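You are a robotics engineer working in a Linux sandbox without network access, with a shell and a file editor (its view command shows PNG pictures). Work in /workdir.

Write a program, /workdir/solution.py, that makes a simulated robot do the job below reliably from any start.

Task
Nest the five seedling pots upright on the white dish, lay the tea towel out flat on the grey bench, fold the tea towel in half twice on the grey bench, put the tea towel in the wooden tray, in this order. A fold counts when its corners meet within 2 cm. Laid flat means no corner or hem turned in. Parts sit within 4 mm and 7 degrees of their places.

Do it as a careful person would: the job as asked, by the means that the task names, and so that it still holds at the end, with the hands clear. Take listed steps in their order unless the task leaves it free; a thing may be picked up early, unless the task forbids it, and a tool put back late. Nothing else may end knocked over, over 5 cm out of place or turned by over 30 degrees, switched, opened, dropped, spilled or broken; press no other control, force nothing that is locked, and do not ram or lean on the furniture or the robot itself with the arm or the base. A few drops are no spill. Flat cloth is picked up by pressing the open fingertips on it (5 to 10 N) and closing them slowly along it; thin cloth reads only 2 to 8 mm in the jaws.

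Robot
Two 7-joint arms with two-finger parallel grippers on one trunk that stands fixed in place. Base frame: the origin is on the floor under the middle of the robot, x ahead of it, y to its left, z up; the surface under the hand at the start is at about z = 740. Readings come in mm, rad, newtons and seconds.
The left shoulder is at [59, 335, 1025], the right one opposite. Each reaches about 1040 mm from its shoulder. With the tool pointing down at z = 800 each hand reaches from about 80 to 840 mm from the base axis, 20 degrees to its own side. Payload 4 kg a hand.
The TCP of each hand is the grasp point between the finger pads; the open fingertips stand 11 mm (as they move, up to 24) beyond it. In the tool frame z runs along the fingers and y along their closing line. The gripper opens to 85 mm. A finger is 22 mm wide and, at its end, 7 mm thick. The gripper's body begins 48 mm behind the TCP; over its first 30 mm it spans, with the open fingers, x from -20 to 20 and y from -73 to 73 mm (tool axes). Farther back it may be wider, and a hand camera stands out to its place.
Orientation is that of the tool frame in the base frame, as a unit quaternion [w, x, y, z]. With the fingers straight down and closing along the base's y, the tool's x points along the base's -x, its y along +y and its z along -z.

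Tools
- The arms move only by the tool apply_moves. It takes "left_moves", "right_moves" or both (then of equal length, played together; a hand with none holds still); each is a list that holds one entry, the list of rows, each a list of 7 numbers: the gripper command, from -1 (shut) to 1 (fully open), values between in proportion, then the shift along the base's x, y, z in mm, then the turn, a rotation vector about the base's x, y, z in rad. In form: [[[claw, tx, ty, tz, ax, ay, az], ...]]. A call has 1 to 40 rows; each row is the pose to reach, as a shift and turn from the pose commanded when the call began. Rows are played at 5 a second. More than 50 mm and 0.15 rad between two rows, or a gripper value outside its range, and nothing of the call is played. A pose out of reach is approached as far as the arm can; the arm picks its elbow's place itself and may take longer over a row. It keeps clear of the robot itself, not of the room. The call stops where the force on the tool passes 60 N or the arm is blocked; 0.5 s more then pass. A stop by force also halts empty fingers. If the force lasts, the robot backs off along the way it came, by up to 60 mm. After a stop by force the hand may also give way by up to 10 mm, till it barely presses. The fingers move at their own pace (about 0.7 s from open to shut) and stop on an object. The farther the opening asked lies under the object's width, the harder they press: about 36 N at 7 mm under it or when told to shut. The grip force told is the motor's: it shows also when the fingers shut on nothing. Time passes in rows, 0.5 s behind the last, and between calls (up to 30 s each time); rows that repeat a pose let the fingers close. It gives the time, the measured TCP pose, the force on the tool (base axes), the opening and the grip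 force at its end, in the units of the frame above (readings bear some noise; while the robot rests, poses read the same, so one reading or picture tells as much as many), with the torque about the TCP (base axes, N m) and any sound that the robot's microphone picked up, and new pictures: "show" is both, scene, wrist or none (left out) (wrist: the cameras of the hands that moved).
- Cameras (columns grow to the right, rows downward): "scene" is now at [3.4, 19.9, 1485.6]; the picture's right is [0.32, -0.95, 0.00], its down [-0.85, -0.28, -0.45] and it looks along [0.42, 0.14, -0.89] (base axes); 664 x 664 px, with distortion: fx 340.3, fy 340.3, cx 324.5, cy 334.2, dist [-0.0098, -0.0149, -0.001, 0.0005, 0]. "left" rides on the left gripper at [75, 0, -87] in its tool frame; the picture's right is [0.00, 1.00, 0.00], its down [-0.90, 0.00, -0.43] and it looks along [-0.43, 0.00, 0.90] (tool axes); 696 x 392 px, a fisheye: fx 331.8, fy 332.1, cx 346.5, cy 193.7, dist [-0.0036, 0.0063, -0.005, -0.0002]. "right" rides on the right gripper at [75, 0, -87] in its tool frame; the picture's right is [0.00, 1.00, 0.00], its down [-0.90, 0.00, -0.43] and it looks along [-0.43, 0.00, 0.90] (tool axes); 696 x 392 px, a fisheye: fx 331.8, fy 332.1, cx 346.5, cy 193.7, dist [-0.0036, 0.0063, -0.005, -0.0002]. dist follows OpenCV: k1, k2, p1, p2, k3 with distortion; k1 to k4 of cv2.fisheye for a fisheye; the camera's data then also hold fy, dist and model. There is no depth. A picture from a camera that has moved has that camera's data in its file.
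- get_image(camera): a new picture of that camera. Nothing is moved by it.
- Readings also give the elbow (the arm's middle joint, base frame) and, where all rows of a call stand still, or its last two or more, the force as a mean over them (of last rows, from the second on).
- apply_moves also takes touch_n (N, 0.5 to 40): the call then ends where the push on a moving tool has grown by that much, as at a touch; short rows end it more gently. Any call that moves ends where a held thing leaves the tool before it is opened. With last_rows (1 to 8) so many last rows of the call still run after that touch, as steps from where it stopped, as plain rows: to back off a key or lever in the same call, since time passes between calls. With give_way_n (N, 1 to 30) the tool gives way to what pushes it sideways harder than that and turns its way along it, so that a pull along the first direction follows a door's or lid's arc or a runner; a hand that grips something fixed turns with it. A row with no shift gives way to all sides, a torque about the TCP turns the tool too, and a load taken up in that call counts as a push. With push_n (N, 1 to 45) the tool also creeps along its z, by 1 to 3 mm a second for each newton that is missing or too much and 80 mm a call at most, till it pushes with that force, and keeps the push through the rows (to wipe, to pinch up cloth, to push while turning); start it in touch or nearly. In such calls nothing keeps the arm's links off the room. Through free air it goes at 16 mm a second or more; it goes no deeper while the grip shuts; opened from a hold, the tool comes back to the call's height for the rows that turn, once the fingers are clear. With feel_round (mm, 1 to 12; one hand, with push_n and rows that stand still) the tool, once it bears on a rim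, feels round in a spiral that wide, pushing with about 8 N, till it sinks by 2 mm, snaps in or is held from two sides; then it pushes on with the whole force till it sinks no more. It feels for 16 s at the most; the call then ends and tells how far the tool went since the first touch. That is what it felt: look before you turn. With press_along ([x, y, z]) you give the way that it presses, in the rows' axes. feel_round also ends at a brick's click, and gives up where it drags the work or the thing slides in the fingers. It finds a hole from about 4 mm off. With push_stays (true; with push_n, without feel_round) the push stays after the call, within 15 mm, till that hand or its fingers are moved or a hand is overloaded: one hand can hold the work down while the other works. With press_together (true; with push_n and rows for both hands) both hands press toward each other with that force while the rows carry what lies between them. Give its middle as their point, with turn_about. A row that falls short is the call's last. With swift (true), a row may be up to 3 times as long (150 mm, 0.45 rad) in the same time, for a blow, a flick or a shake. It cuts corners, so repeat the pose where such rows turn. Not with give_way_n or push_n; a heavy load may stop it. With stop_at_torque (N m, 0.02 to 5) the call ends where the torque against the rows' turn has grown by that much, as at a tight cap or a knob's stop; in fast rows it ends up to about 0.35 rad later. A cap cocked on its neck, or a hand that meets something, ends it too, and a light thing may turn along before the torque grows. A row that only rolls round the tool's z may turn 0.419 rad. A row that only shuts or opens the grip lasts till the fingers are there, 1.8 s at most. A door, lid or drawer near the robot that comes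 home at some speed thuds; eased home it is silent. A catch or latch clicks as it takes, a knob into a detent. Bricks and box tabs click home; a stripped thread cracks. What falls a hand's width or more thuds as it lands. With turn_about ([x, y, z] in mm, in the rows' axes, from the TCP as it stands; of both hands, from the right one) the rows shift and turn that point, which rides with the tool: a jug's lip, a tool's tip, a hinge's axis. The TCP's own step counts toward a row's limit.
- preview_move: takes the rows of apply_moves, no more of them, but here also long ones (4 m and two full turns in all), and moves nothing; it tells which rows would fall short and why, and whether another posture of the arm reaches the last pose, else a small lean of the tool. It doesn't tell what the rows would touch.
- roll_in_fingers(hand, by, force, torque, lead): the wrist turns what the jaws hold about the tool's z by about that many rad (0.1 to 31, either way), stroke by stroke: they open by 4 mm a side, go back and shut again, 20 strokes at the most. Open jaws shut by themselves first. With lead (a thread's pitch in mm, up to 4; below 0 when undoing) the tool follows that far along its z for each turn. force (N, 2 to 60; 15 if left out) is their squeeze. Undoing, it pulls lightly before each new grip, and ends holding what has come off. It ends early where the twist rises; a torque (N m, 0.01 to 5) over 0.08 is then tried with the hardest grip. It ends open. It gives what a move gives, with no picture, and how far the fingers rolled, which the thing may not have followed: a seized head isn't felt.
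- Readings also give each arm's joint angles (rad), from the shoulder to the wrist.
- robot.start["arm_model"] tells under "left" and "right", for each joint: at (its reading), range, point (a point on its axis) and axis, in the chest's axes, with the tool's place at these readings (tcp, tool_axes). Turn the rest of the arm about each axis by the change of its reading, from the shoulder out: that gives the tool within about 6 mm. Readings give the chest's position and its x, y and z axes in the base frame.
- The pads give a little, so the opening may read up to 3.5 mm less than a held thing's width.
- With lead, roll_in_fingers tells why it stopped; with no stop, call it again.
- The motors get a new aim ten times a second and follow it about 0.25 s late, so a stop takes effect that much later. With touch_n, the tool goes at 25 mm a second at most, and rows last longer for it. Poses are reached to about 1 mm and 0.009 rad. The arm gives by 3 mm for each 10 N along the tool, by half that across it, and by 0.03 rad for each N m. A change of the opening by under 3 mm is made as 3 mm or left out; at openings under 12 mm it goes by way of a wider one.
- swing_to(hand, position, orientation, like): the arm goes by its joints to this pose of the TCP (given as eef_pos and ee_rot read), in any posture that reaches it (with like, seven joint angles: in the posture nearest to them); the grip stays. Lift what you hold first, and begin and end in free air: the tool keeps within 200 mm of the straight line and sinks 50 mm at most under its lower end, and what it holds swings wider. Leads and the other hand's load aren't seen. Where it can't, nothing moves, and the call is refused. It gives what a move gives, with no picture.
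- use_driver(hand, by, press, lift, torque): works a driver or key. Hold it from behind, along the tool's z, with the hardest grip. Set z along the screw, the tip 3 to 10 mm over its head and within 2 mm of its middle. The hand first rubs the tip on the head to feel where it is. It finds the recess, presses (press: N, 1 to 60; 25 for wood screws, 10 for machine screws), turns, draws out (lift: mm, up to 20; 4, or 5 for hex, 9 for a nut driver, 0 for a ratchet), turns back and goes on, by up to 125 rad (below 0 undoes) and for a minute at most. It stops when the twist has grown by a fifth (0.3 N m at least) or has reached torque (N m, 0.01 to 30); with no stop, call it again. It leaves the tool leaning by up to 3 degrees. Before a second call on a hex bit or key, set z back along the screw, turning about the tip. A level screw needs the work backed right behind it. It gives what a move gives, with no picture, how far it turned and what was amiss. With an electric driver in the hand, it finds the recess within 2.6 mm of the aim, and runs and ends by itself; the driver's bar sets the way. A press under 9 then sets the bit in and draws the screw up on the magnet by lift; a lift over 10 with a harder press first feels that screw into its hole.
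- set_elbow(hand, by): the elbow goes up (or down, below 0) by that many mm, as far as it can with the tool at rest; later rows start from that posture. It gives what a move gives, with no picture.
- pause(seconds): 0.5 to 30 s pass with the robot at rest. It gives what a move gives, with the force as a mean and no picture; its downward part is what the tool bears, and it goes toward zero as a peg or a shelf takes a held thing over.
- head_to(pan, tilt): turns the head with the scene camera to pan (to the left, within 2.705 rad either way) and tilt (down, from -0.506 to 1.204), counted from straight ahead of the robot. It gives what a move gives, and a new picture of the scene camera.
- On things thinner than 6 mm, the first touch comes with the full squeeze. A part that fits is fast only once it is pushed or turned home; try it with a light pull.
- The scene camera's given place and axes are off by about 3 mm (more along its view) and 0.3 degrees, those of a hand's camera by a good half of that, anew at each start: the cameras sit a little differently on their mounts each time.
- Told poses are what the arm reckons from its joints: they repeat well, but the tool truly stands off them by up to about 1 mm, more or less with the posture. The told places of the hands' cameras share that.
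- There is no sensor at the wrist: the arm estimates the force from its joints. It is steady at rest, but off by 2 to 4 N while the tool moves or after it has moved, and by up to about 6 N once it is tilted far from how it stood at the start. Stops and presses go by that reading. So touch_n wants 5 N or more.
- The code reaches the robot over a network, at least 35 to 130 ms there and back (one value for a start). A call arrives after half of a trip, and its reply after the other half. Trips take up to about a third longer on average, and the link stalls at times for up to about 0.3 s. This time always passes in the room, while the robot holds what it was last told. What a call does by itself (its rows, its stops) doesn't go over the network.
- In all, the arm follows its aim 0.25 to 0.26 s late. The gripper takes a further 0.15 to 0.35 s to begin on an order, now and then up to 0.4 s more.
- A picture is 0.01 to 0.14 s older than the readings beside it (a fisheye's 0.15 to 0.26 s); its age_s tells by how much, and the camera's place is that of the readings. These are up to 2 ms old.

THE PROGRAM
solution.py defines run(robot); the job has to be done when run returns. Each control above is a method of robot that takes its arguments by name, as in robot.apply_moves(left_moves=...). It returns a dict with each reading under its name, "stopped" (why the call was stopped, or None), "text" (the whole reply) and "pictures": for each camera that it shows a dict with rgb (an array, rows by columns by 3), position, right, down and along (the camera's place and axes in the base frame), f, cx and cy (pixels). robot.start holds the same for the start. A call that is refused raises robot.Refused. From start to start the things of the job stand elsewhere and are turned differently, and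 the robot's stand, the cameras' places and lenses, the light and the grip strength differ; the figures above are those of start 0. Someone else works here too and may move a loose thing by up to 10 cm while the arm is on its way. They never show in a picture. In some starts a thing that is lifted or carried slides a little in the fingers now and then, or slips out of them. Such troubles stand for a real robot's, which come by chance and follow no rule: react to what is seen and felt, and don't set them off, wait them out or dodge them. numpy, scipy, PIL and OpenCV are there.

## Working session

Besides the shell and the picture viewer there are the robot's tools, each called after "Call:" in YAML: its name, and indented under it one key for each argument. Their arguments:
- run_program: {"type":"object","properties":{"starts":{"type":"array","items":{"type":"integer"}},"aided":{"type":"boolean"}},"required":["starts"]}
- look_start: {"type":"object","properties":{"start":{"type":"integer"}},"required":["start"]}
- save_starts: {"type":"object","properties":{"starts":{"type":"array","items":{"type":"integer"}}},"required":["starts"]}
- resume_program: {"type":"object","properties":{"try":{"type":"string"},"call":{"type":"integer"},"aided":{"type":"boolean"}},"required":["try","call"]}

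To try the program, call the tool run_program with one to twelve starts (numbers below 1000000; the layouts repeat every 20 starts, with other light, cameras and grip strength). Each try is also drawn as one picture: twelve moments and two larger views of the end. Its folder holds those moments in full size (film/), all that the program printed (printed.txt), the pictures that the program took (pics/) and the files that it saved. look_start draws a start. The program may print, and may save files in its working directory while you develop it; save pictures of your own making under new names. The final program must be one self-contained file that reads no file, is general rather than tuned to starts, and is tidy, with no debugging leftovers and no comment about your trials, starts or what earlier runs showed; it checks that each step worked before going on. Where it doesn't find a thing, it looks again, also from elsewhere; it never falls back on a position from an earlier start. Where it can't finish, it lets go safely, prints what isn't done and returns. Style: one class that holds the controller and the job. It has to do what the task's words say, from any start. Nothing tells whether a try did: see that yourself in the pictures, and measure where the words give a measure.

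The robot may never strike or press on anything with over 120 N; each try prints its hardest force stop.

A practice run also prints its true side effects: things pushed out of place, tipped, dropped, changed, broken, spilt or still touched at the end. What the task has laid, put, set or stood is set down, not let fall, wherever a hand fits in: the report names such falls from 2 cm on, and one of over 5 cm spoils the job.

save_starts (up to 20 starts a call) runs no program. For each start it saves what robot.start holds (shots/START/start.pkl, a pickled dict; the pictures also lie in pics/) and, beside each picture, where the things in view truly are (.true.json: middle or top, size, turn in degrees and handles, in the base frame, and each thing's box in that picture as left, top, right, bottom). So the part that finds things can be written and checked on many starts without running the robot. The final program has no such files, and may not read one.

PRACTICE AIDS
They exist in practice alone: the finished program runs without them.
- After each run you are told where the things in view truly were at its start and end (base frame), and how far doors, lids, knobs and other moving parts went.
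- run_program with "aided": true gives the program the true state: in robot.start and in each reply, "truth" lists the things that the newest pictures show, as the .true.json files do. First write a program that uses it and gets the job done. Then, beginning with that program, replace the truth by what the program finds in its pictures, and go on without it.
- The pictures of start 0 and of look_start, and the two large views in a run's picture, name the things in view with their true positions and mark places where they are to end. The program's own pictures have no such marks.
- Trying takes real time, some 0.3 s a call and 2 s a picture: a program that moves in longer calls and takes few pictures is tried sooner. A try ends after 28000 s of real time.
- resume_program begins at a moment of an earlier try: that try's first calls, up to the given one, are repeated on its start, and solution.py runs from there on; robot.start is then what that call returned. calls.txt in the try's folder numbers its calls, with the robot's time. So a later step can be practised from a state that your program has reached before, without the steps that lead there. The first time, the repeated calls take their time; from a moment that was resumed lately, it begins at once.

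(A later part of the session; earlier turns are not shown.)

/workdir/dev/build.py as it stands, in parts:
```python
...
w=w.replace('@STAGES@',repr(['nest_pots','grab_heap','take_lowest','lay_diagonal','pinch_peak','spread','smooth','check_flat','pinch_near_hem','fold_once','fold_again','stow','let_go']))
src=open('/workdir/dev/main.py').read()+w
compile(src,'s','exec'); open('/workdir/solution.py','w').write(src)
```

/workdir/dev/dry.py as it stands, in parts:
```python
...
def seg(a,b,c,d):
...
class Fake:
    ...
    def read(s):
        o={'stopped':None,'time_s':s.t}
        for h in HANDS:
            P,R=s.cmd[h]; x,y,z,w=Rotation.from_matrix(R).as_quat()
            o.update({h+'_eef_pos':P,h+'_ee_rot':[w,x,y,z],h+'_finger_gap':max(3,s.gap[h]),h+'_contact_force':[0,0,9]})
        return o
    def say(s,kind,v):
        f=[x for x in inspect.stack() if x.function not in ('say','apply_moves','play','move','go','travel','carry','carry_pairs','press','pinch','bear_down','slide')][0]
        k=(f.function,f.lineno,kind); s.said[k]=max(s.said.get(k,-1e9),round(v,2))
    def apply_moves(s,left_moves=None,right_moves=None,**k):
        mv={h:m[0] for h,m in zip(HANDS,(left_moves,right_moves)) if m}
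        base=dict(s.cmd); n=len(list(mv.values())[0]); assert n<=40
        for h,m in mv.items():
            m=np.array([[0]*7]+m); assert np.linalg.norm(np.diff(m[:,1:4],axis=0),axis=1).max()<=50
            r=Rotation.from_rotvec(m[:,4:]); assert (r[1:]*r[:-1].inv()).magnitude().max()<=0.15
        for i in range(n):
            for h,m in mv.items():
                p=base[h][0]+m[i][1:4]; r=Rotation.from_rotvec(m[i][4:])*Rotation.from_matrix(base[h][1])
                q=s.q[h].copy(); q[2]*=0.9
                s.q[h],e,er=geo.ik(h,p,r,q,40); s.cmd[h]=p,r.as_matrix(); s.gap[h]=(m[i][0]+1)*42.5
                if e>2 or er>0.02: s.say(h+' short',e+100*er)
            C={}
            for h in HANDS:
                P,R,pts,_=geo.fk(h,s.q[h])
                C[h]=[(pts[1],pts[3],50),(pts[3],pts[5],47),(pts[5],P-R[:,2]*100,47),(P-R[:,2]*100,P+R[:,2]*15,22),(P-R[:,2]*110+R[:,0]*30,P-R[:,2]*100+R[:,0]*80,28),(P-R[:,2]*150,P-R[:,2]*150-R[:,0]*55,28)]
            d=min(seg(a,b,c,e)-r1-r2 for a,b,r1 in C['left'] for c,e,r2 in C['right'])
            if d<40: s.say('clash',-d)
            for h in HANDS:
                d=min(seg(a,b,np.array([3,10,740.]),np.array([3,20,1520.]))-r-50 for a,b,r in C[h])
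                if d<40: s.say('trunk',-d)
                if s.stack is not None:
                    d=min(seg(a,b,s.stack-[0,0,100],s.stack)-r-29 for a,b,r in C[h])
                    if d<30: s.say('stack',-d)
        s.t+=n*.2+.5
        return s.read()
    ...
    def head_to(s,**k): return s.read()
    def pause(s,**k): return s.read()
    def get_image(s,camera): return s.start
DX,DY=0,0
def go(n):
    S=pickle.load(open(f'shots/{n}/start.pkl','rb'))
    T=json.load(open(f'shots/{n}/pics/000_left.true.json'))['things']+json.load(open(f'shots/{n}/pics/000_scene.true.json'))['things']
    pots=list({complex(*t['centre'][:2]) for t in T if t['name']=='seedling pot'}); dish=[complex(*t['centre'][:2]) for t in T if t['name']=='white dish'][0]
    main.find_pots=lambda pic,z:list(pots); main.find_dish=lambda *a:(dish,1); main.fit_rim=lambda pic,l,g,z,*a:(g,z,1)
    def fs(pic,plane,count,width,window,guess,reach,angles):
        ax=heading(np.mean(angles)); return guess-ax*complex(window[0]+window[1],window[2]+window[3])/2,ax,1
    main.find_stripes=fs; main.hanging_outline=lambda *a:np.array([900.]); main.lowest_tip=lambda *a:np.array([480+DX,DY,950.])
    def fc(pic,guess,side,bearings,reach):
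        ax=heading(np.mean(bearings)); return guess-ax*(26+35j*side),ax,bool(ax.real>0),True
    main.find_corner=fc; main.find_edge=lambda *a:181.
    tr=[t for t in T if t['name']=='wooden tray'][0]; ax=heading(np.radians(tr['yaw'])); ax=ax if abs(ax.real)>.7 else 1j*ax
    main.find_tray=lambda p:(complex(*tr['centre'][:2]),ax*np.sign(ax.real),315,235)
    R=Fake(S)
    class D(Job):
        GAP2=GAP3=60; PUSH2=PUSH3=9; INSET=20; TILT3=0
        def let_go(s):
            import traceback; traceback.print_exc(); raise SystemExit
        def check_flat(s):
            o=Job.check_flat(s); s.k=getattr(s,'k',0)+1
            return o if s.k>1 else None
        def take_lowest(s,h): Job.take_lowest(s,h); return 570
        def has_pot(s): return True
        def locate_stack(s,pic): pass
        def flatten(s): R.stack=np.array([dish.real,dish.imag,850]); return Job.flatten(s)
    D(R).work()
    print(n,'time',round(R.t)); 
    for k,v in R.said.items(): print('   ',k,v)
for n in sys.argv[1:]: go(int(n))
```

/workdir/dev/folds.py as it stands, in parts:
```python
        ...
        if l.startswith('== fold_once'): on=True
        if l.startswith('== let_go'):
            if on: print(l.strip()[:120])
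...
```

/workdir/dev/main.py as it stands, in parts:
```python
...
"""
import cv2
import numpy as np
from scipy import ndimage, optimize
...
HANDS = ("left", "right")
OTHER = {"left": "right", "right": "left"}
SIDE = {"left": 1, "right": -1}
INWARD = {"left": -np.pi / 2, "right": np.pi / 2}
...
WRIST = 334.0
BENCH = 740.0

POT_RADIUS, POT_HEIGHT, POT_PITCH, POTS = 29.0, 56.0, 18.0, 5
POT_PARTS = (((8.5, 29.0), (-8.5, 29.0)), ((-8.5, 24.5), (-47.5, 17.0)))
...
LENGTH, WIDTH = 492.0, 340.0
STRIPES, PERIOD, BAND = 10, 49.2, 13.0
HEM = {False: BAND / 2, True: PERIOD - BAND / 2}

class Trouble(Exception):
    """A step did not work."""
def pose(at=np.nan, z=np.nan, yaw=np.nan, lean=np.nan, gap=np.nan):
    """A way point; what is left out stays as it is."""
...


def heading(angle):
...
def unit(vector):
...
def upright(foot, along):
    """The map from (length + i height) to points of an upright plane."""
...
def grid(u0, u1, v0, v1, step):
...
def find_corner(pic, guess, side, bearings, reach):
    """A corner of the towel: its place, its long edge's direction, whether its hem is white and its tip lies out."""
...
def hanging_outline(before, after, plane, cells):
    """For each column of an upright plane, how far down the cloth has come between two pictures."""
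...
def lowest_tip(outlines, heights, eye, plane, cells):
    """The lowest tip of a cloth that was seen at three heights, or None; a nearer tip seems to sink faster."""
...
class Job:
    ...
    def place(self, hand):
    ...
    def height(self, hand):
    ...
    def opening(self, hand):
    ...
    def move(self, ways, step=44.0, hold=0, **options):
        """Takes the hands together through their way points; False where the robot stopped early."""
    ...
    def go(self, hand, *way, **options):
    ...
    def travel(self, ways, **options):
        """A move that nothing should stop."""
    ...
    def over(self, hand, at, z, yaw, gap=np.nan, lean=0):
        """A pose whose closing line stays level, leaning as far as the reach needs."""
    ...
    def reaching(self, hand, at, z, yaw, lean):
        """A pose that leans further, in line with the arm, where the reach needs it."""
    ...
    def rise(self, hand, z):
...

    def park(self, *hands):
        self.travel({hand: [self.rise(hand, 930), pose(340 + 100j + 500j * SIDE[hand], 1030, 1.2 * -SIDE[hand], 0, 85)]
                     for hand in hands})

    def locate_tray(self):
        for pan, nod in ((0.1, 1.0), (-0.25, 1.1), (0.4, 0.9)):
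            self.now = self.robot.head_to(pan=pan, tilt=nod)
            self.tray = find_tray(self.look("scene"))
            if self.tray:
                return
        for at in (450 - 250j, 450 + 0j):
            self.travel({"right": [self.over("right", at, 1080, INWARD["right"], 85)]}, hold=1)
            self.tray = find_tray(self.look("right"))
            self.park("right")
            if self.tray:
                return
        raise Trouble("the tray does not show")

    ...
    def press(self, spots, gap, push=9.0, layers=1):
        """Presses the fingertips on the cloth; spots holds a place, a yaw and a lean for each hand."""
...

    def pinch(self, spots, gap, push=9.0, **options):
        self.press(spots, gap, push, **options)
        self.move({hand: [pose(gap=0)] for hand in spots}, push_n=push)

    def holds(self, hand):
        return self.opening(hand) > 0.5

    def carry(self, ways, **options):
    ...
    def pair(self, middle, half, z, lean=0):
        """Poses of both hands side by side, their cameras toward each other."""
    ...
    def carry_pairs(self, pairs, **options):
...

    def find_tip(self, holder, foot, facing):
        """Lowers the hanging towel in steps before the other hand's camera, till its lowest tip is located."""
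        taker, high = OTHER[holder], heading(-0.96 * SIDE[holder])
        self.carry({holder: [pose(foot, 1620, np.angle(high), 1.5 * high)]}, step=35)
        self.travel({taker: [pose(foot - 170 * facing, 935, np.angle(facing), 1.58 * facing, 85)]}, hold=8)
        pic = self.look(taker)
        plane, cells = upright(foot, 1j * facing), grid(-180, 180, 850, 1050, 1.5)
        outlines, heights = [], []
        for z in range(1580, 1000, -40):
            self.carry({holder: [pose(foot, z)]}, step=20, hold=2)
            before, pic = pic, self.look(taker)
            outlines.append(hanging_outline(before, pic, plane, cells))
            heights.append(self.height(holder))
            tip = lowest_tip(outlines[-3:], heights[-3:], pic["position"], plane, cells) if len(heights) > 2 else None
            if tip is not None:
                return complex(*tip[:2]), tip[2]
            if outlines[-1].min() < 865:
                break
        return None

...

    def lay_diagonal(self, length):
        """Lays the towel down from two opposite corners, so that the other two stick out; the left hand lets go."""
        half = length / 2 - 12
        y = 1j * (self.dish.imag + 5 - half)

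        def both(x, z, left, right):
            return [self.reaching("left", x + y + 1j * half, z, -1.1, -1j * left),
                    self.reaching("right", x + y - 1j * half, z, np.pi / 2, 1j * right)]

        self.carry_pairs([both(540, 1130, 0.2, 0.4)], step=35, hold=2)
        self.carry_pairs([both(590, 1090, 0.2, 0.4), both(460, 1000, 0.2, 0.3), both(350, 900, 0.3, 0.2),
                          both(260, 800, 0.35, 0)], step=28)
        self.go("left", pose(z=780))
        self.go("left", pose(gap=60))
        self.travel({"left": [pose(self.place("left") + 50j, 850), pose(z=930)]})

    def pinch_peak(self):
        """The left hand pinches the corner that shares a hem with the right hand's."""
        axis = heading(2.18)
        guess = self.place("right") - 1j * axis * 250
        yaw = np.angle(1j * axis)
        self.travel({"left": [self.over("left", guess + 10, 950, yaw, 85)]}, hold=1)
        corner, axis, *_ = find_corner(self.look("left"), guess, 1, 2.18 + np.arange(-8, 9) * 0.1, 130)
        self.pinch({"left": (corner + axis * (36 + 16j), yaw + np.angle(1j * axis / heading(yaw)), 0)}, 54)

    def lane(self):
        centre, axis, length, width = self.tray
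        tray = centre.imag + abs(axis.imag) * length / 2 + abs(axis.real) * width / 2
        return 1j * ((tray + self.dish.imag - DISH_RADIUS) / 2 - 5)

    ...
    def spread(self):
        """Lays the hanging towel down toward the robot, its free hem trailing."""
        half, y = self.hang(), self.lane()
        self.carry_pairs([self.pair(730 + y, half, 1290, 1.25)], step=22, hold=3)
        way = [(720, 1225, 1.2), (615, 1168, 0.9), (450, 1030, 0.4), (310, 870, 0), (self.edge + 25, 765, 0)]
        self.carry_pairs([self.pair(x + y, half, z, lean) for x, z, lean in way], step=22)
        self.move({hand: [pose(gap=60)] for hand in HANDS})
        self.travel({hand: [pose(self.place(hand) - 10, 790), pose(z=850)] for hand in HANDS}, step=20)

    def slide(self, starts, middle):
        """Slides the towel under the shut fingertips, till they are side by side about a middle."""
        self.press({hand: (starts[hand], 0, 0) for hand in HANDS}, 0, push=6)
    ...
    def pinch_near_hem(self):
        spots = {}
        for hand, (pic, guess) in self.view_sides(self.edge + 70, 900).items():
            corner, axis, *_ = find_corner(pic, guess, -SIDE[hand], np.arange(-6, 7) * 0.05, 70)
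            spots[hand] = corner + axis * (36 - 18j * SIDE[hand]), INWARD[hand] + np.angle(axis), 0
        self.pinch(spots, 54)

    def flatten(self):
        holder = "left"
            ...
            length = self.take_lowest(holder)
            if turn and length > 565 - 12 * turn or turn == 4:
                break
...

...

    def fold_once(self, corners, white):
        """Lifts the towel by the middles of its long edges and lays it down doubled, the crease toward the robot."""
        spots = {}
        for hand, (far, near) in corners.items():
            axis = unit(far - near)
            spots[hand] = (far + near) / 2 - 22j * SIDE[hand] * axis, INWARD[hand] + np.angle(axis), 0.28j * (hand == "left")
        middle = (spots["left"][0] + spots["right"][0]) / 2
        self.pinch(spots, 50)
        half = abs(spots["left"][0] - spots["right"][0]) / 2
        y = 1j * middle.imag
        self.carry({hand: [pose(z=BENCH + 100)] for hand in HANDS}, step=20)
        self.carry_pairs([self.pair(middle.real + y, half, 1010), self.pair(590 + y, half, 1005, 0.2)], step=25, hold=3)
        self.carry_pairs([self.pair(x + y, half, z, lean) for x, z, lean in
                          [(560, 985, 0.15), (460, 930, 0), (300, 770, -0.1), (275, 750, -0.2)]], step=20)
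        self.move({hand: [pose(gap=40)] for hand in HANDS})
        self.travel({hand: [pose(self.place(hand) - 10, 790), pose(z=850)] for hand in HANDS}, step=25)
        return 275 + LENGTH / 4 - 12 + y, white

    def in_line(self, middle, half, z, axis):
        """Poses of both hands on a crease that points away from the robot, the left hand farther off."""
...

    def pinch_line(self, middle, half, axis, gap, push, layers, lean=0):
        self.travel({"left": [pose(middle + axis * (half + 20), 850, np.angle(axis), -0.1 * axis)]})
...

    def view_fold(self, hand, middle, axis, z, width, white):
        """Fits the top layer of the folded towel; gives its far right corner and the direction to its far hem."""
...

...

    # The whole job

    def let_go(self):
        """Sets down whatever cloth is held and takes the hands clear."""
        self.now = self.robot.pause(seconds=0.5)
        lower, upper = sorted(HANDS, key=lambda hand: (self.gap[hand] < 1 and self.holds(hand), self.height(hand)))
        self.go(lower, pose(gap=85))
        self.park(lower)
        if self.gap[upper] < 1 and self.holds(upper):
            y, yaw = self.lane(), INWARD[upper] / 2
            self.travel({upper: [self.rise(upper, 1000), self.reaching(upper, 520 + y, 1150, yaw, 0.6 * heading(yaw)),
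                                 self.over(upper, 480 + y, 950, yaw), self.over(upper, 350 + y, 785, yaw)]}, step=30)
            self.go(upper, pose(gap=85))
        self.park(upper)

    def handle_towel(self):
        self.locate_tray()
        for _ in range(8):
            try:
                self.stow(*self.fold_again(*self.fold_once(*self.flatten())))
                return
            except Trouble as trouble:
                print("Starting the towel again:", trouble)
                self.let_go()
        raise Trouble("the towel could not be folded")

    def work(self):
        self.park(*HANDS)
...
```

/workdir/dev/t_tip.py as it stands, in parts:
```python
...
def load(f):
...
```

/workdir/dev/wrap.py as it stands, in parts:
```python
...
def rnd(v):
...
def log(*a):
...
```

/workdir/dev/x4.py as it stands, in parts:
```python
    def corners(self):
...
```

View /workdir/viz/a.png

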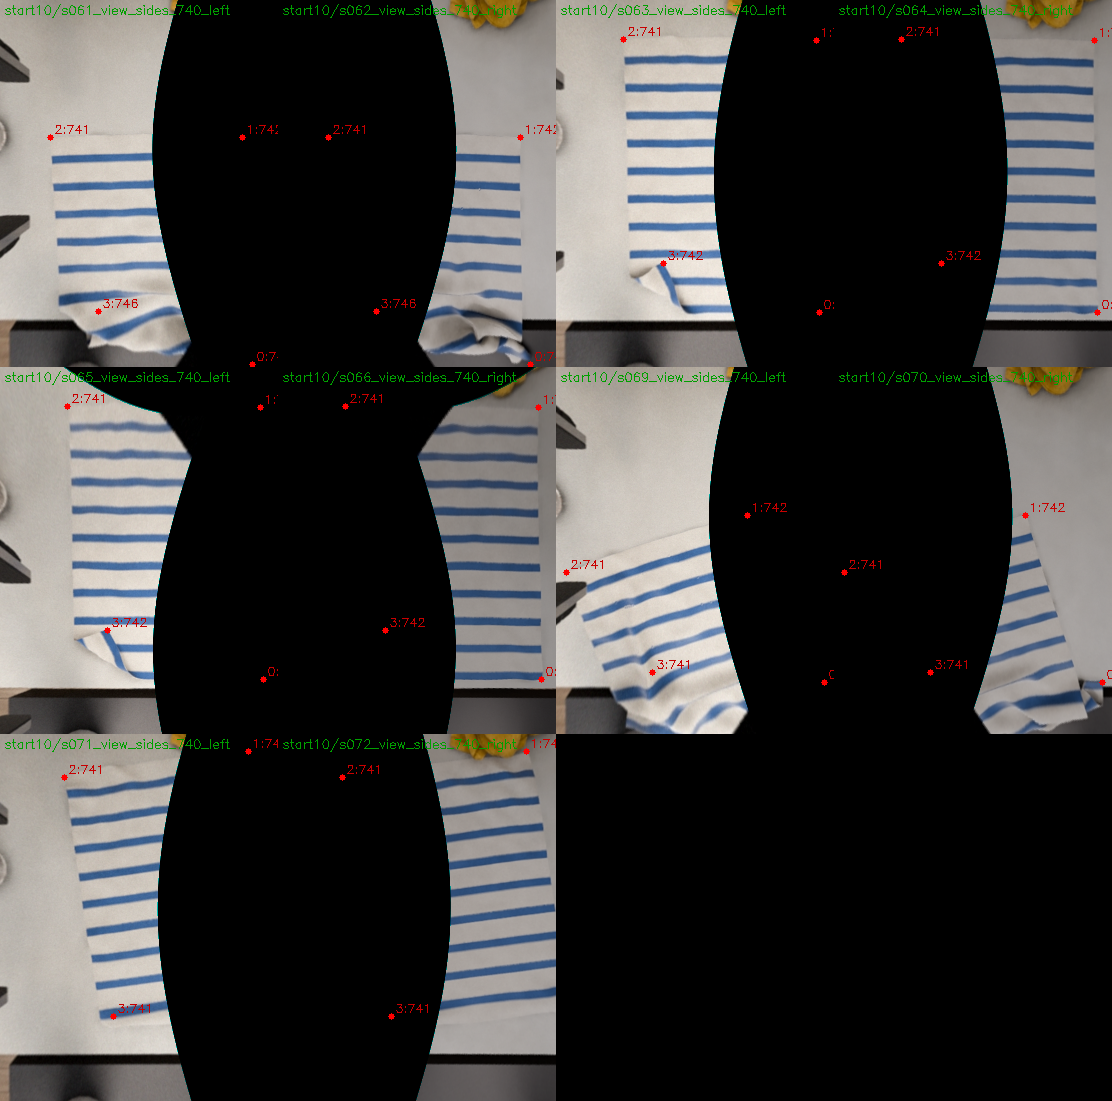

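```bash
cd /workdir && python - <<'E'
import json,numpy as np
for n in range(20):
    T=json.load(open(f'shots/{n}/pics/000_left.true.json'))['things']+json.load(open(f'shots/{n}/pics/000_scene.true.json'))['things']
    dish=[complex(*t['centre'][:2]) for t in T if t['name']=='white dish'][0]
    tr=[t for t in T if t['name']=='wooden tray'][0]; ax=np.exp(1j*np.radians(tr['yaw'])); ax=ax if abs(ax.real)>.7 else 1j*ax; ax*=np.sign(ax.real)
    c=complex(*tr['centre'][:2]); k=[c+ax*(a*157+b*118j) for a,b in ((-1,1),(1,1))]
    e=max(p.imag for p in k)
    tw=[t for t in T if t['name']=='tea towel'][0]
    print(n,'dish',dish,'tray',c,round(np.degrees(np.angle(ax))),'corners',np.round(k),'lane',round((e+dish.imag-37)/2-5),'w',round(dish.imag-37-e),'towel',tw['centre'][:2],tw['own_corners'][0][:2])
E
```

```text
0 dish (507+508j) tray (392-193j) 9 corners [218.-101.j 529. -52.j] lane 205 w 523 towel [448.0, 157.0] [466.0, 305.0]
1 dish (506+419j) tray (488-188j) 19 corners [301.-128.j 598. -25.j] lane 173 w 407 towel [448.0, 107.0] [466.0, 255.0]
2 dish (516+462j) tray (477-170j) 18 corners [291.-106.j 590.  -9.j] lane 203 w 434 towel [448.0, 157.0] [466.0, 305.0]
3 dish (514+488j) tray (470-206j) 22 corners [280.-155.j 571. -38.j] lane 202 w 489 towel [448.0, 157.0] [466.0, 305.0]
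4 dish (510+474j) tray (413-221j) -22 corners [312. -53.j 603.-170.j] lane 187 w 490 towel [448.0, 157.0] [466.0, 305.0]
5 dish (511+482j) tray (456-225j) 1 corners [297.-110.j 611.-104.j] lane 165 w 549 towel [448.0, 157.0] [466.0, 305.0]
6 dish (505+479j) tray (482-148j) 11 corners [305.-62.j 614. -2.j] lane 215 w 444 towel [448.0, 157.0] [466.0, 305.0]
7 dish (509+482j) tray (382-178j) -8 corners [243.-39.j 554.-83.j] lane 198 w 484 towel [448.0, 157.0] [466.0, 305.0]
8 dish (498+548j) tray (422-31j) 15 corners [240. +42.j 543.+124.j] lane 312 w 387 towel [448.0, 257.0] [466.0, 405.0]
9 dish (508+472j) tray (414-227j) -13 corners [288. -77.j 594.-147.j] lane 174 w 512 towel [448.0, 157.0] [466.0, 305.0]
10 dish (512+497j) tray (407-212j) 3 corners [244.-102.j 558. -86.j] lane 182 w 546 towel [448.0, 157.0] [466.0, 305.0]
11 dish (511+464j) tray (454-158j) -24 corners [359. +14.j 645.-114.j] lane 215 w 413 towel [448.0, 157.0] [466.0, 305.0]
12 dish (508+472j) tray (489-127j) 11 corners [312.-41.j 621.+19.j] lane 222 w 416 towel [448.0, 157.0] [466.0, 305.0]
13 dish (506+463j) tray (454-137j) 16 corners [271.-67.j 572.+20.j] lane 218 w 406 towel [448.0, 157.0] [466.0, 305.0]
14 dish (504+430j) tray (415-196j) -26 corners [326. -21.j 608.-159.j] lane 181 w 414 towel [448.0, 107.0] [466.0, 255.0]
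15 dish (509+488j) tray (487-132j) -1 corners [332.-11.j 646.-17.j] lane 215 w 462 towel [448.0, 157.0] [466.0, 305.0]
16 dish (509+449j) tray (480-169j) -23 corners [382.  +1.j 671.-122.j] lane 201 w 411 towel [448.0, 157.0] [466.0, 305.0]
17 dish (511+481j) tray (408-139j) -2 corners [255.-16.j 569.-27.j] lane 209 w 460 towel [448.0, 157.0] [466.0, 305.0]
18 dish (505+456j) tray (430-182j) 5 corners [263.-78.j 576.-51.j] lane 179 w 470 towel [448.0, 157.0] [466.0, 305.0]
19 dish (506+476j) tray (420-229j) -26 corners [331. -54.j 613.-192.j] lane 187 w 493 towel [448.0, 157.0] [466.0, 305.0]
```

```bash
cd /workdir && cp dev/main.py dev/main_v3.py && python - <<'E'
import re
s=open('dev/main.py').read()
def rep(a,b,new):
    global s
    i=s.index(a); j=s.index(b,i); s=s[:i]+new+s[j:]
def sub(a,b):
    global s
    assert s.count(a)==1,(a,s.count(a)); s=s.replace(a,b)
rep('    def park(self','    def locate_tray','''    def twisted(self, hand):
        joints = self.now[hand + "_joint angles"]
        return joints[1] < -0.15 or abs(joints[2]) > 1.1

    def unwind(self, hand):
        """Turns a nearly upright upper arm back about its own axis; the hand stays where it is."""
        joints = self.now[hand + "_joint angles"]
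        if abs(joints[2]) > 0.4:
            like = [float(np.angle(heading(joints[0] - joints[2]))), abs(joints[1]), 0.0, *joints[3:]]
            with suppress(self.robot.Refused):
                self.now = self.robot.swing_to(hand=hand, position=self.now[hand + "_eef_pos"],
                                               orientation=self.now[hand + "_ee_rot"], like=like)

    def park(self, *hands):
        for hand in filter(self.twisted, hands):
            self.go(hand, self.rise(hand, 930), pose(370 + 440j * SIDE[hand], 1040, -1.2 * SIDE[hand], 0, 85), step=35, hold=2,
                    touch_n=None)
            self.unwind(hand)
        self.travel({hand: [self.rise(hand, 930), pose(450 + 560j * SIDE[hand], 1000, -1.2 * SIDE[hand], 0, 85)]
                     for hand in hands})

'''.replace(''', step=35, hold=2,
                    touch_n=None)''',')'))
sub('import cv2\n','from contextlib import suppress\n\nimport cv2\n')
sub('BENCH = 740.0\n','BENCH = 740.0\nFOOT = 540 + 0j\n')
rep('    def find_tip(self','    def lay_diagonal','''    def hoist(self, holder, at, z):
        high = heading(-1.2 * SIDE[holder])
        self.carry({holder: [pose(at, z, np.angle(high), 1.5 * high)]}, step=35)
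        self.unwind(holder)

    def find_tip(self, holder, facing):
        """Lowers the hanging towel in steps before the other hand's camera, till its lowest tip is located."""
        taker = OTHER[holder]
        self.hoist(holder, FOOT, 1610)
        self.travel({taker: [pose(FOOT - 170 * facing, 935, np.angle(facing), 1.58 * facing, 85)]}, hold=8)
        pic = self.look(taker)
        plane, cells = upright(FOOT, 1j * facing), grid(-180, 180, 850, 1050, 1.5)
        outlines, heights = [], []
        for z in range(1570, 1000, -40):
            self.carry({holder: [pose(FOOT, z)]}, step=20, hold=2)
            before, pic = pic, self.look(taker)
            outlines.append(hanging_outline(before, pic, plane, cells))
            heights.append(self.height(holder))
            tip = lowest_tip(outlines[-3:], heights[-3:], pic["position"], plane, cells) if len(heights) > 2 else None
            if tip is not None and 890 < tip[2] < 1030:
                return complex(*tip[:2]), tip[2]
            if outlines[-1].min() < 865:
                break
        return None

    def take_lowest(self, holder):
        """Hangs the towel from one hand and takes its lowest corner with the other; gives the length between."""
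        taker = OTHER[holder]
        for bearing in (1.3, 1.5, 1.2, 1.4):
            facing = heading(-bearing * SIDE[taker])
            tip = self.find_tip(holder, facing)
            if tip is None:
                continue
            at, z = tip[0], tip[1] + 21
            self.travel({taker: [pose(at - 90 * facing, z), pose(at + 22 * facing, z)]}, step=30)
            self.go(taker, pose(gap=0))
            if self.opening(taker) > 1:
                self.go(holder, pose(z=min(self.height(holder) + 110, 1615)), step=5, touch_n=5)
                length = np.hypot(abs(self.place(holder) - self.place(taker)), self.height(holder) - self.height(taker))
                self.carry({holder: [pose(z=self.height(holder) - 15)], taker: [pose()]})
                return length
            self.go(taker, pose(gap=85))
            self.travel({taker: [pose(at - 120 * facing)]})
        raise Trouble("the towel's lowest corner could not be taken")

    def hand_over(self, holder, length):
        """Brings the lower hand over the upper one, which lets go where the towel falls clear of the bench."""
        taker, side = OTHER[holder], 1j * SIDE[holder]
        low, high = self.height(taker), 1420
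        self.carry({holder: [pose(FOOT + 100 * side, low + 0.8 * length), pose(z=high - 0.45 * length)],
                    taker: [pose(FOOT - 60 * side, low + 0.1 * length), pose(z=high)]}, step=35)
        self.go(holder, pose(gap=85))
        self.travel({holder: [pose(FOOT + 200 * side)]})
        if self.twisted(holder):
            self.park(holder)

''')
rep('    def pinch_peak(self','    def lane(self','''    def view_peaks(self):
        """A picture of the two corners that stick out, and where the right one is expected."""
        guess = self.place("right") - 250j * heading(PEAK)
        self.travel({"left": [self.rise("left", 930), self.over("left", guess + 10, 950, PEAK - 1.5 * np.pi, 85)]}, hold=1)
        return self.look("left"), guess

    def uncover(self, pic, guess):
        """Turns the left corner's flap back from where it covers the right one."""
        corner, axis, *_ = find_corner(pic, guess + 240j, -1, -PEAK + np.arange(-8, 9) * 0.1, 130)
        self.pinch({"left": (corner + axis * (40 - 22j), np.angle(1j * axis), 0)}, 54)
        at = self.place("left")
        self.carry({"left": [pose(at - 40, 830), pose(at - 150 + 10j, 820), pose(290 + 1j * at.imag, 780)]}, step=25)
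        self.go("left", pose(gap=60))

    def pinch_peak(self):
        """The left hand pinches the corner that shares a hem with the right hand's."""
        for look in range(2):
            pic, guess = self.view_peaks()
            with suppress(Trouble):
                corner, axis, *_ = find_corner(pic, guess, 1, PEAK + np.arange(-8, 9) * 0.1, 130)
                break
            if not look:
                self.uncover(pic, guess)
        else:
            raise Trouble("the towel's second corner does not show")
        self.pinch({"left": (corner + axis * (36 + 16j), np.angle(-axis) - np.pi / 2, 0)}, 54)

''')
sub('HEM = {False','PEAK = 2.18\nHEM = {False')
sub('''        self.travel({hand: [pose(self.place(hand) - 10, 790), pose(z=850)] for hand in HANDS}, step=20)
''','''        self.travel({hand: [pose(self.place(hand) - 10, 790), pose(z=850)] for hand in HANDS}, step=20)
        if any(map(self.twisted, HANDS)):
            self.park(*HANDS)
''')
sub('''INWARD[hand] + np.angle(axis), 0
        self.pinch(spots, 54)''','''INWARD[hand] + np.angle(axis), 0
        if abs(spots["left"][0] - spots["right"][0] - 1j * axis * (WIDTH - 36)) > 45:
            raise Trouble("the towel's near hem is out of shape")
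        self.pinch(spots, 54)''')
sub('length > 565 - 12 * turn','length > 558 - 12 * turn')
rep('    def pinch(self','    def holds(self','''    def shut(self, hands, push, steps=1, shift=0):
        """Closes the pressed fingers in steps, while the hands move on by a shift."""
        shares = np.arange(1, steps + 1) / steps
        self.move({hand: [pose(self.place(hand) + share * shift, gap=self.gap[hand] * (1 - share) * (share < 0.85))
                          for share in shares if share < 0.85 or share == 1] for hand in hands},
                  hold=3 * (steps > 1), push_n=push)

    def pinch(self, spots, gap, push=9.0, steps=1, **options):
        self.press(spots, gap, push, **options)
        self.shut(spots, push, steps)

''')
rep('    def fold_once(self','    def in_line','''    def fold_once(self, corners, white):
        """Lifts the towel by the middles of its long edges and lays it down doubled, the crease toward the robot."""
        axis = unit(sum(far - near for far, near in corners.values()))
        middle = np.mean(list(corners.values())) + self.OFF1 * axis
        half = np.mean(abs(corners["left"] - corners["right"])) / 2 - 22
        self.pinch({hand: (middle + 1j * SIDE[hand] * half * axis, INWARD[hand] + np.angle(axis), 0.28j * axis * (hand == "left"))
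                    for hand in HANDS}, 50, steps=self.STEPS1)
        y = 1j * middle.imag
        self.carry({hand: [pose(z=BENCH + 100)] for hand in HANDS}, step=20)
        self.carry_pairs([self.pair(middle.real + y, half, 1010), self.pair(610 + y, half, 1005, 0.2)], step=25, hold=3)
        self.carry_pairs([self.pair(x + y, half, z, lean) for x, z, lean in
                          [(585, 985, 0.15), (485, 930, 0), (325, 770, 0), (300, 750, 0)]], step=20)
        self.move({hand: [pose(gap=40)] for hand in HANDS})
        self.travel({hand: [pose(self.place(hand) - 10, 790), pose(z=850)] for hand in HANDS}, step=25)
        return 300 + LENGTH / 4 - 12 + y, white

''')
rep('    def pinch_line(self','    def view_fold','''    def line_up(self, middle, half, axis, lean=0):
        """Brings the hands over a line that points away from the robot; gives their spots on it."""
        self.travel({"left": [pose(middle + axis * (half + 20), 850, np.angle(axis), -0.1 * axis)]})
        self.travel({"right": [pose(middle - axis * (half + 100j) + 60, 900, np.angle(axis), 0.1 * axis),
                               pose(middle - axis * half, 850)]} if self.place("right").imag < middle.imag - 150 else {"right": [pose()]})
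        return {hand: (middle + axis * SIDE[hand] * half, np.angle(axis), lean - 0.1 * axis * SIDE[hand]) for hand in HANDS}

'''.replace('(half + 100j) + 60','(half + 150j)'))
rep('    def let_go(self','    def handle_towel','''    def let_go(self):
        """Sets down whatever cloth is held and takes the hands clear."""
        self.now = self.robot.pause(seconds=0.5)
        holding = [hand for hand in HANDS if self.gap[hand] < 1 and self.holds(hand) and self.height(hand) > BENCH + 60]
        holder = max(holding, key=self.height, default=None)
        others = sorted(set(HANDS) - {holder}, key=lambda hand: -SIDE[hand] * self.place(hand).imag)
        with suppress(Trouble):
            self.move({hand: [pose(gap=70)] for hand in others})
        for hand in others:
            self.withdraw(hand)
        if holder:
            with suppress(Trouble):
                y, yaw = self.lane(), INWARD[holder] / 2
                self.hoist(holder, FOOT, max(self.height(holder), 1400))
                self.travel({holder: [pose(FOOT + y), self.reaching(holder, 520 + y, 1150, yaw, 0.6 * heading(yaw)),
                                      self.over(holder, 480 + y, 950, yaw), self.over(holder, 400 + y, 785, yaw)]}, step=30)
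            self.withdraw(holder)

    def withdraw(self, hand):
        for _ in range(3):
            with suppress(Trouble):
                self.go(hand, pose(gap=85))
                return self.park(hand)

''')
open('dev/main.py','w').write(s)
E
grep -n "def fold_again" -A48 dev/main.py | head -5
```

```text
889:    def fold_again(self, middle, white):
890-        self.park("right")
891-        corner, axis = self.view_fold("left", middle, 1, BENCH + 4, WIDTH, white)
892-        centre = corner + axis * (-LENGTH / 4 + 3 + 1j * WIDTH / 2)
893-        half = 97
```

```bash
cd /workdir && python - <<'E'
s=open('dev/main.py').read()
def rep(a,b,new):
    global s
    i=s.index(a); j=s.index(b,i); s=s[:i]+new+s[j:]
def sub(a,b):
    global s
    assert s.count(a)==1,(a,s.count(a)); s=s.replace(a,b)
sub('''        self.carry({"left": [pose(at - 40, 830), pose(at - 150 + 10j, 820), pose(290 + 1j * at.imag, 780)]}, step=25)
''','''        way = [(at - 40, 830), (at - 120, 825), (280 + 1j * at.imag, 780)]
        self.carry({"left": [self.reaching("left", spot, z, np.angle(1j * axis), 0) for spot, z in way]}, step=25)
''')
rep('    def fold_again(self','    # The whole job','''    def lay_in_line(self, end, half, axis, length, floor):
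        """Lays down what hangs from both hands by so long a flap, drawing it to the left till the hands are at an end."""
        self.carry_pairs([self.in_line(end - 1j * axis * (length + 65), half, floor + length + 55, axis)], step=20, hold=3)
        way = [(length + 50, length + 30), (0.6 * length + 25, 0.9 * length), (20, 33), (0, 12)]
        self.carry_pairs([self.in_line(end - 1j * axis * back, half, floor + z, axis) for back, z in way], step=16)

''')
open('dev/main.py','w').write(s)
E
cat > dev/x5.py <<'E'
    F2 = [(1, 75, 6, 8), (0, 75, 6, 8), (1, 60, 6, 6), (1, 75, 11, 8), (0, 60, 9, 6), (1, 75, 6, 1)]
    ST = [("edge", 80, 7, 0.04, 1), ("edge", 60, 7, 0.05, 1), ("top", 80, 6, 0, 0), ("edge", 80, 7, 0.04, 0),
          ("edge", 80, 12, 0.02, 1), ("edge", 48, 7, 0.07, 1)]
    ORDER = [0, 2, 3, 4, 8, 9, 10, 11, 12, 13, 14, 15, 17, 19, 1, 5, 6, 7, 16, 18]
    index = property(lambda s: s.ORDER.index(s.layout))
    OFF1 = property(lambda s: (0, -4, 4)[s.index % 3])
    STEPS1 = property(lambda s: (1, 5)[s.index // 3 % 2])
    restarts = 0

    def corners(self, camera):
        self.look(camera)
        return self.own[:, 0] + 1j * self.own[:, 1]

    def carry_pairs(self, pairs, **k):
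        Job.carry_pairs(self, pairs, **k)
        if k.get("hold"):
            self.look("scene")

    def let_go(self):
        log("== let_go", traceback.format_exc().splitlines()[-1])
        self.restarts += 1
        Job.let_go(self)
        if self.restarts >= 3 or self.now["time_s"] > 520:
            raise RuntimeError("enough")

    def fold_again(self, middle, white):
        log("== fold_again")
        self.park("right")
        corner, axis = self.view_fold("left", middle, 1, BENCH + 4, WIDTH, white)
        centre = corner + axis * (-LENGTH / 4 + 3 + 1j * WIDTH / 2)
        half, first = 97, self.own[:, 0] + 1j * self.own[:, 1]
        c0 = first
        for cycle in range(3):
            seq, gap, push, steps = v = self.F2[(self.index + 2 * cycle + self.index // 6 * cycle) % 6]
            at = centre + 1j * (c0 - first).mean().imag
            spots = self.line_up(at, half, axis)
            for group in (("right",), ("left",)) if seq else (HANDS,):
                self.pinch({hand: spots[hand] for hand in group}, gap, push, steps, layers=2)
            c1 = self.corners("left")
            width = lambda c: np.array([abs(c[0] - c[3]), abs(c[1] - c[2])])[::-1 if white else 1]
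            log("EXP2", cycle, v, "gaps", self.opening("left"), self.opening("right"), "width top, bottom", rnd(width(c0)),
                "gather", rnd(width(c0) - width(c1)), "moved", rnd((c1 - c0).imag))
            if cycle < 2:
                self.move({hand: [pose(gap=g) for g in (14, 25, 36, 47, 57, 66, 73, 79, 85)] for hand in HANDS}, push_n=7)
                self.travel({hand: [pose(z=800)] for hand in HANDS})
                c0 = self.corners("left")
        self.carry({hand: [pose(z=BENCH + 70)] for hand in HANDS}, step=15)
        self.carry_pairs([self.in_line(at, half, 930, axis)], step=20)
        self.lay_in_line(centre + 25j * axis, half, axis, 135, BENCH + 2)
        self.move({hand: [pose(gap=40)] for hand in HANDS})
        self.travel({hand: [pose(self.place(hand) + 10j * axis, 790), pose(z=850)] for hand in HANDS}, step=25)
        return centre - 50j * axis, axis, white

    def stow(self, middle, axis, white):
        log("== stow")
        self.locate_tray()
        for cycle in range(3):
            self.park("right")
            corner, axis = self.view_fold("left", middle, axis, BENCH + 8, WIDTH / 2 - 10, white)
            quad = np.array([t for t in self.truth if t["name"] == "tea towel"][0]["corners"])
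            quad = quad[:, 0] + 1j * quad[:, 1]
            a, b = sorted(sorted(quad, key=lambda p: -p.imag)[:2], key=lambda p: p.real)
            seen = corner + axis * (-LENGTH / 4 + 3 + 1j * (WIDTH / 2 - 5))
            crease = seen + 1j * axis * np.clip((((a + b) / 2 - seen) / axis).imag, -25, 25)
            c0 = self.own[:, 0] + 1j * self.own[:, 1]
            mode, gap, push, lean, still = v = self.ST[(self.index + 2 * cycle + self.index // 6 * cycle) % 6]
            half = 92
            at = crease + 1j * axis * (9 - gap / 2 if mode == "edge" else -15 - gap / 2)
            spots = self.line_up(at, half, axis, -1j * axis * lean)
            if mode == "top":
                for hand in ("right", "left"):
                    self.pinch({hand: spots[hand]}, gap, push, 8, layers=4)
            else:
                self.press(spots, gap, push, layers=2)
                self.look("left")
                self.shut(spots, push, gap // 4 if still else 8, -1j * axis * gap / 2 * still)
            c1 = self.corners("left")
            self.look("right")
            log("EXP4", cycle, v, "crease", rnd(crease), rnd(seen), "gaps", self.opening("left"), self.opening("right"), "moved", rnd((c1 - c0).imag))
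            at = (self.place("left") + self.place("right")) / 2
            length = 175 - gap if mode == "edge" else 150 - gap
            self.carry_pairs([self.in_line(at - 12j * axis, half, 790, axis), self.in_line(at - 50j * axis, half, 860, axis),
                              self.in_line(at - 50j * axis, half, 930, axis)], step=18)
            if cycle < 2:
                end, floor = crease - 1j * axis * (170 - length), BENCH + 2
            else:
                centre, axis, *_ = self.tray
                end, floor = centre + 1j * axis * (length - 85), BENCH + 8
            self.lay_in_line(end, half, axis, length, floor)
            self.look("left")
            self.move({hand: [pose(self.place(hand) + 1j * axis * g / 2, gap=g) for g in (14, 24, 34, 44, 54)] for hand in HANDS}, hold=2)
            self.travel({hand: [pose(self.place(hand) + 10j * axis, 795), pose(z=870)] for hand in HANDS}, step=25)
            log("RES4", cycle, v, "before", rnd(c0 - c0.mean()), "after", rnd((lambda c: c - c.mean())(self.corners("left"))))
        self.park("left")
        self.view_fold("right", centre, axis, BENCH + 14, WIDTH / 2 - 10, white)
E
python - <<'E'
s=open('/workdir/dev/dry.py').read()
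s=s.replace("h+'_contact_force':[0,0,9]}","h+'_contact_force':[0,0,12],h+'_joint angles':list(s.q[h]),h+'_finger_force':0}")
s=s.replace("    def pause(s,**k)","    def swing_to(s,hand,like,**k):\n        P,R=s.cmd[hand]; s.q[hand]=geo.ik(hand,P,Rotation.from_matrix(R),like)[0]; s.say('swing '+hand,1); return s.read()\n    def pause(s,**k)")
s=s.replace("np.array([480+DX,DY,950.])","np.array([540+DX,DY,950.])")
s=s.replace("if d<40: s.say('trunk',-d)","if d<0: s.say('trunk',-d)")
s=s.replace("    class D(Job):\n","""    ns=dict(vars(main),log=lambda *a:0,rnd=str,traceback=__import__('traceback'))
    exec('class X(Job):\\n    pass\\n'+(open('dev/'+EXTRA).read() if EXTRA else ''),ns)
    class D(ns['X']):
        layout=n; own=np.array([[500,40,741],[500,45,741],[500,380,741],[500,385,741.]]); truth=[dict(name='tea towel',corners=[[280,50,741],[520,50,741],[280,230,741],[520,230,741]])]
""")
s=s.replace("for n in sys.argv[1:]: go(int(n))","EXTRA=sys.argv[1] if not sys.argv[1].isdigit() else ''\nfor n in sys.argv[1+bool(EXTRA):]: go(int(n))")
s=s.replace("'bear_down','slide')","'bear_down','slide','shut')")
open('/workdir/dev/dry.py','w').write(s)
E
time python dev/dry.py x5.py 8 19 2>&1 | tail -70
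```

```text
8 time 459
    ('hang', 767, 'clash') -29.0
    ('line_up', 877, 'clash') 12.23
    ('fold_again', 40, 'clash') 1.63
    ('fold_again', 46, 'clash') -19.37
    ('fold_again', 47, 'clash') -7.99
    ('line_up', 876, 'clash') -12.99
    ('fold_again', 49, 'clash') -7.79
    ('fold_again', 50, 'clash') 7.82
    ('lay_in_line', 892, 'clash') 1.34
    ('lay_in_line', 894, 'clash') -14.11
    ('fold_again', 52, 'clash') -16.38
    ('fold_again', 53, 'clash') 2.54
    ('park', 440, 'clash') 45.9
    ('stow', 76, 'clash') -8.93
    ('stow', 78, 'clash') -28.15
    ('stow', 84, 'clash') -20.04
    ('stow', 93, 'clash') -34.94
    ('stow', 94, 'clash') -10.77
    ('stow', 74, 'clash') -23.25
19 time 448
    ('hang', 767, 'clash') -23.9
    ('line_up', 877, 'clash') -18.96
    ('fold_again', 40, 'clash') -34.34
    ('fold_again', 50, 'clash') -27.83
    ('lay_in_line', 892, 'clash') 0.26
    ('fold_again', 53, 'clash') -26.46
    ('park', 440, 'clash') 9.52
    ('stow', 76, 'clash') -27.39
    ('stow', 78, 'clash') -36.39
    ('stow', 84, 'clash') -29.92
    ('lay_in_line', 894, 'clash') 9.17
    ('stow', 93, 'clash') -0.32
    ('stow', 94, 'clash') -0.12
real	0m16.889s
user	0m15.525s
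sys	0m0.806s
```

```bash
cd /workdir && python - <<'E'
s=open('dev/dry.py').read()
s=s.replace("""            d=min(seg(a,b,c,e)-r1-r2 for a,b,r1 in C['left'] for c,e,r2 in C['right'])
            if d<40: s.say('clash',-d)""","""            N=['upper','fore','wrist','fingers','camera','back']
            d,i1,i2=min((seg(a,b,c,e)-r1-r2,i1,i2) for i1,(a,b,r1) in enumerate(C['left']) for i2,(c,e,r2) in enumerate(C['right']))
            if d<20: s.say(f'clash {N[i1]}/{N[i2]}',-d)""")
open('dev/dry.py','w').write(s)
E
python dev/dry.py x5.py 8 19 2>&1 | tail -70
```

```text
8 time 459
    ('line_up', 877, 'clash upper/fore') 12.23
    ('fold_again', 40, 'clash upper/fore') 1.63
    ('fold_again', 46, 'clash upper/fore') -19.37
    ('fold_again', 47, 'clash upper/fore') -7.99
    ('line_up', 876, 'clash upper/fore') -12.99
    ('fold_again', 49, 'clash upper/fore') -7.79
    ('fold_again', 50, 'clash upper/fore') 7.82
    ('lay_in_line', 892, 'clash upper/fore') 1.34
    ('lay_in_line', 894, 'clash upper/wrist') -17.47
    ('lay_in_line', 894, 'clash upper/fore') -14.11
    ('fold_again', 52, 'clash upper/fore') -16.38
    ('fold_again', 53, 'clash upper/fore') 2.54
    ('park', 440, 'clash upper/fore') 45.9
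    ('stow', 76, 'clash upper/fore') -8.93
    ('stow', 94, 'clash upper/fore') -10.77
19 time 448
    ('park', 440, 'clash upper/fore') 9.52
    ('park', 440, 'clash upper/wrist') -4.87
    ('line_up', 877, 'clash upper/fore') -18.96
    ('lay_in_line', 892, 'clash back/camera') 0.26
    ('lay_in_line', 894, 'clash back/camera') 9.17
    ('stow', 93, 'clash back/camera') -0.32
    ('stow', 94, 'clash back/camera') -0.12
    ('park', 440, 'clash fore/fore') -17.44
```

```bash
cd /workdir && python - <<'E'
s=open('dev/x5.py').read()
s=s.replace('''        log("== stow")
''','''        log("== stow")
''').replace('''            self.park("right")
            corner, axis = self.view_fold("left", middle, axis''','''            self.travel({"right": [pose(self.place("right") - 200j)]})
            self.park("right")
            corner, axis = self.view_fold("left", middle, axis''')
s=s.replace('''        self.park("left")
        self.view_fold("right"''','''        self.travel({"left": [pose(self.place("left") + 200j)]})
        self.park("left")
        self.view_fold("right"''')
open('dev/x5.py','w').write(s)
E
python dev/dry.py x5.py 8 2>&1 | grep -E "park|short|time|Err|stack|trunk"; python dev/build.py x5.py
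```

```text
8 time 462
```

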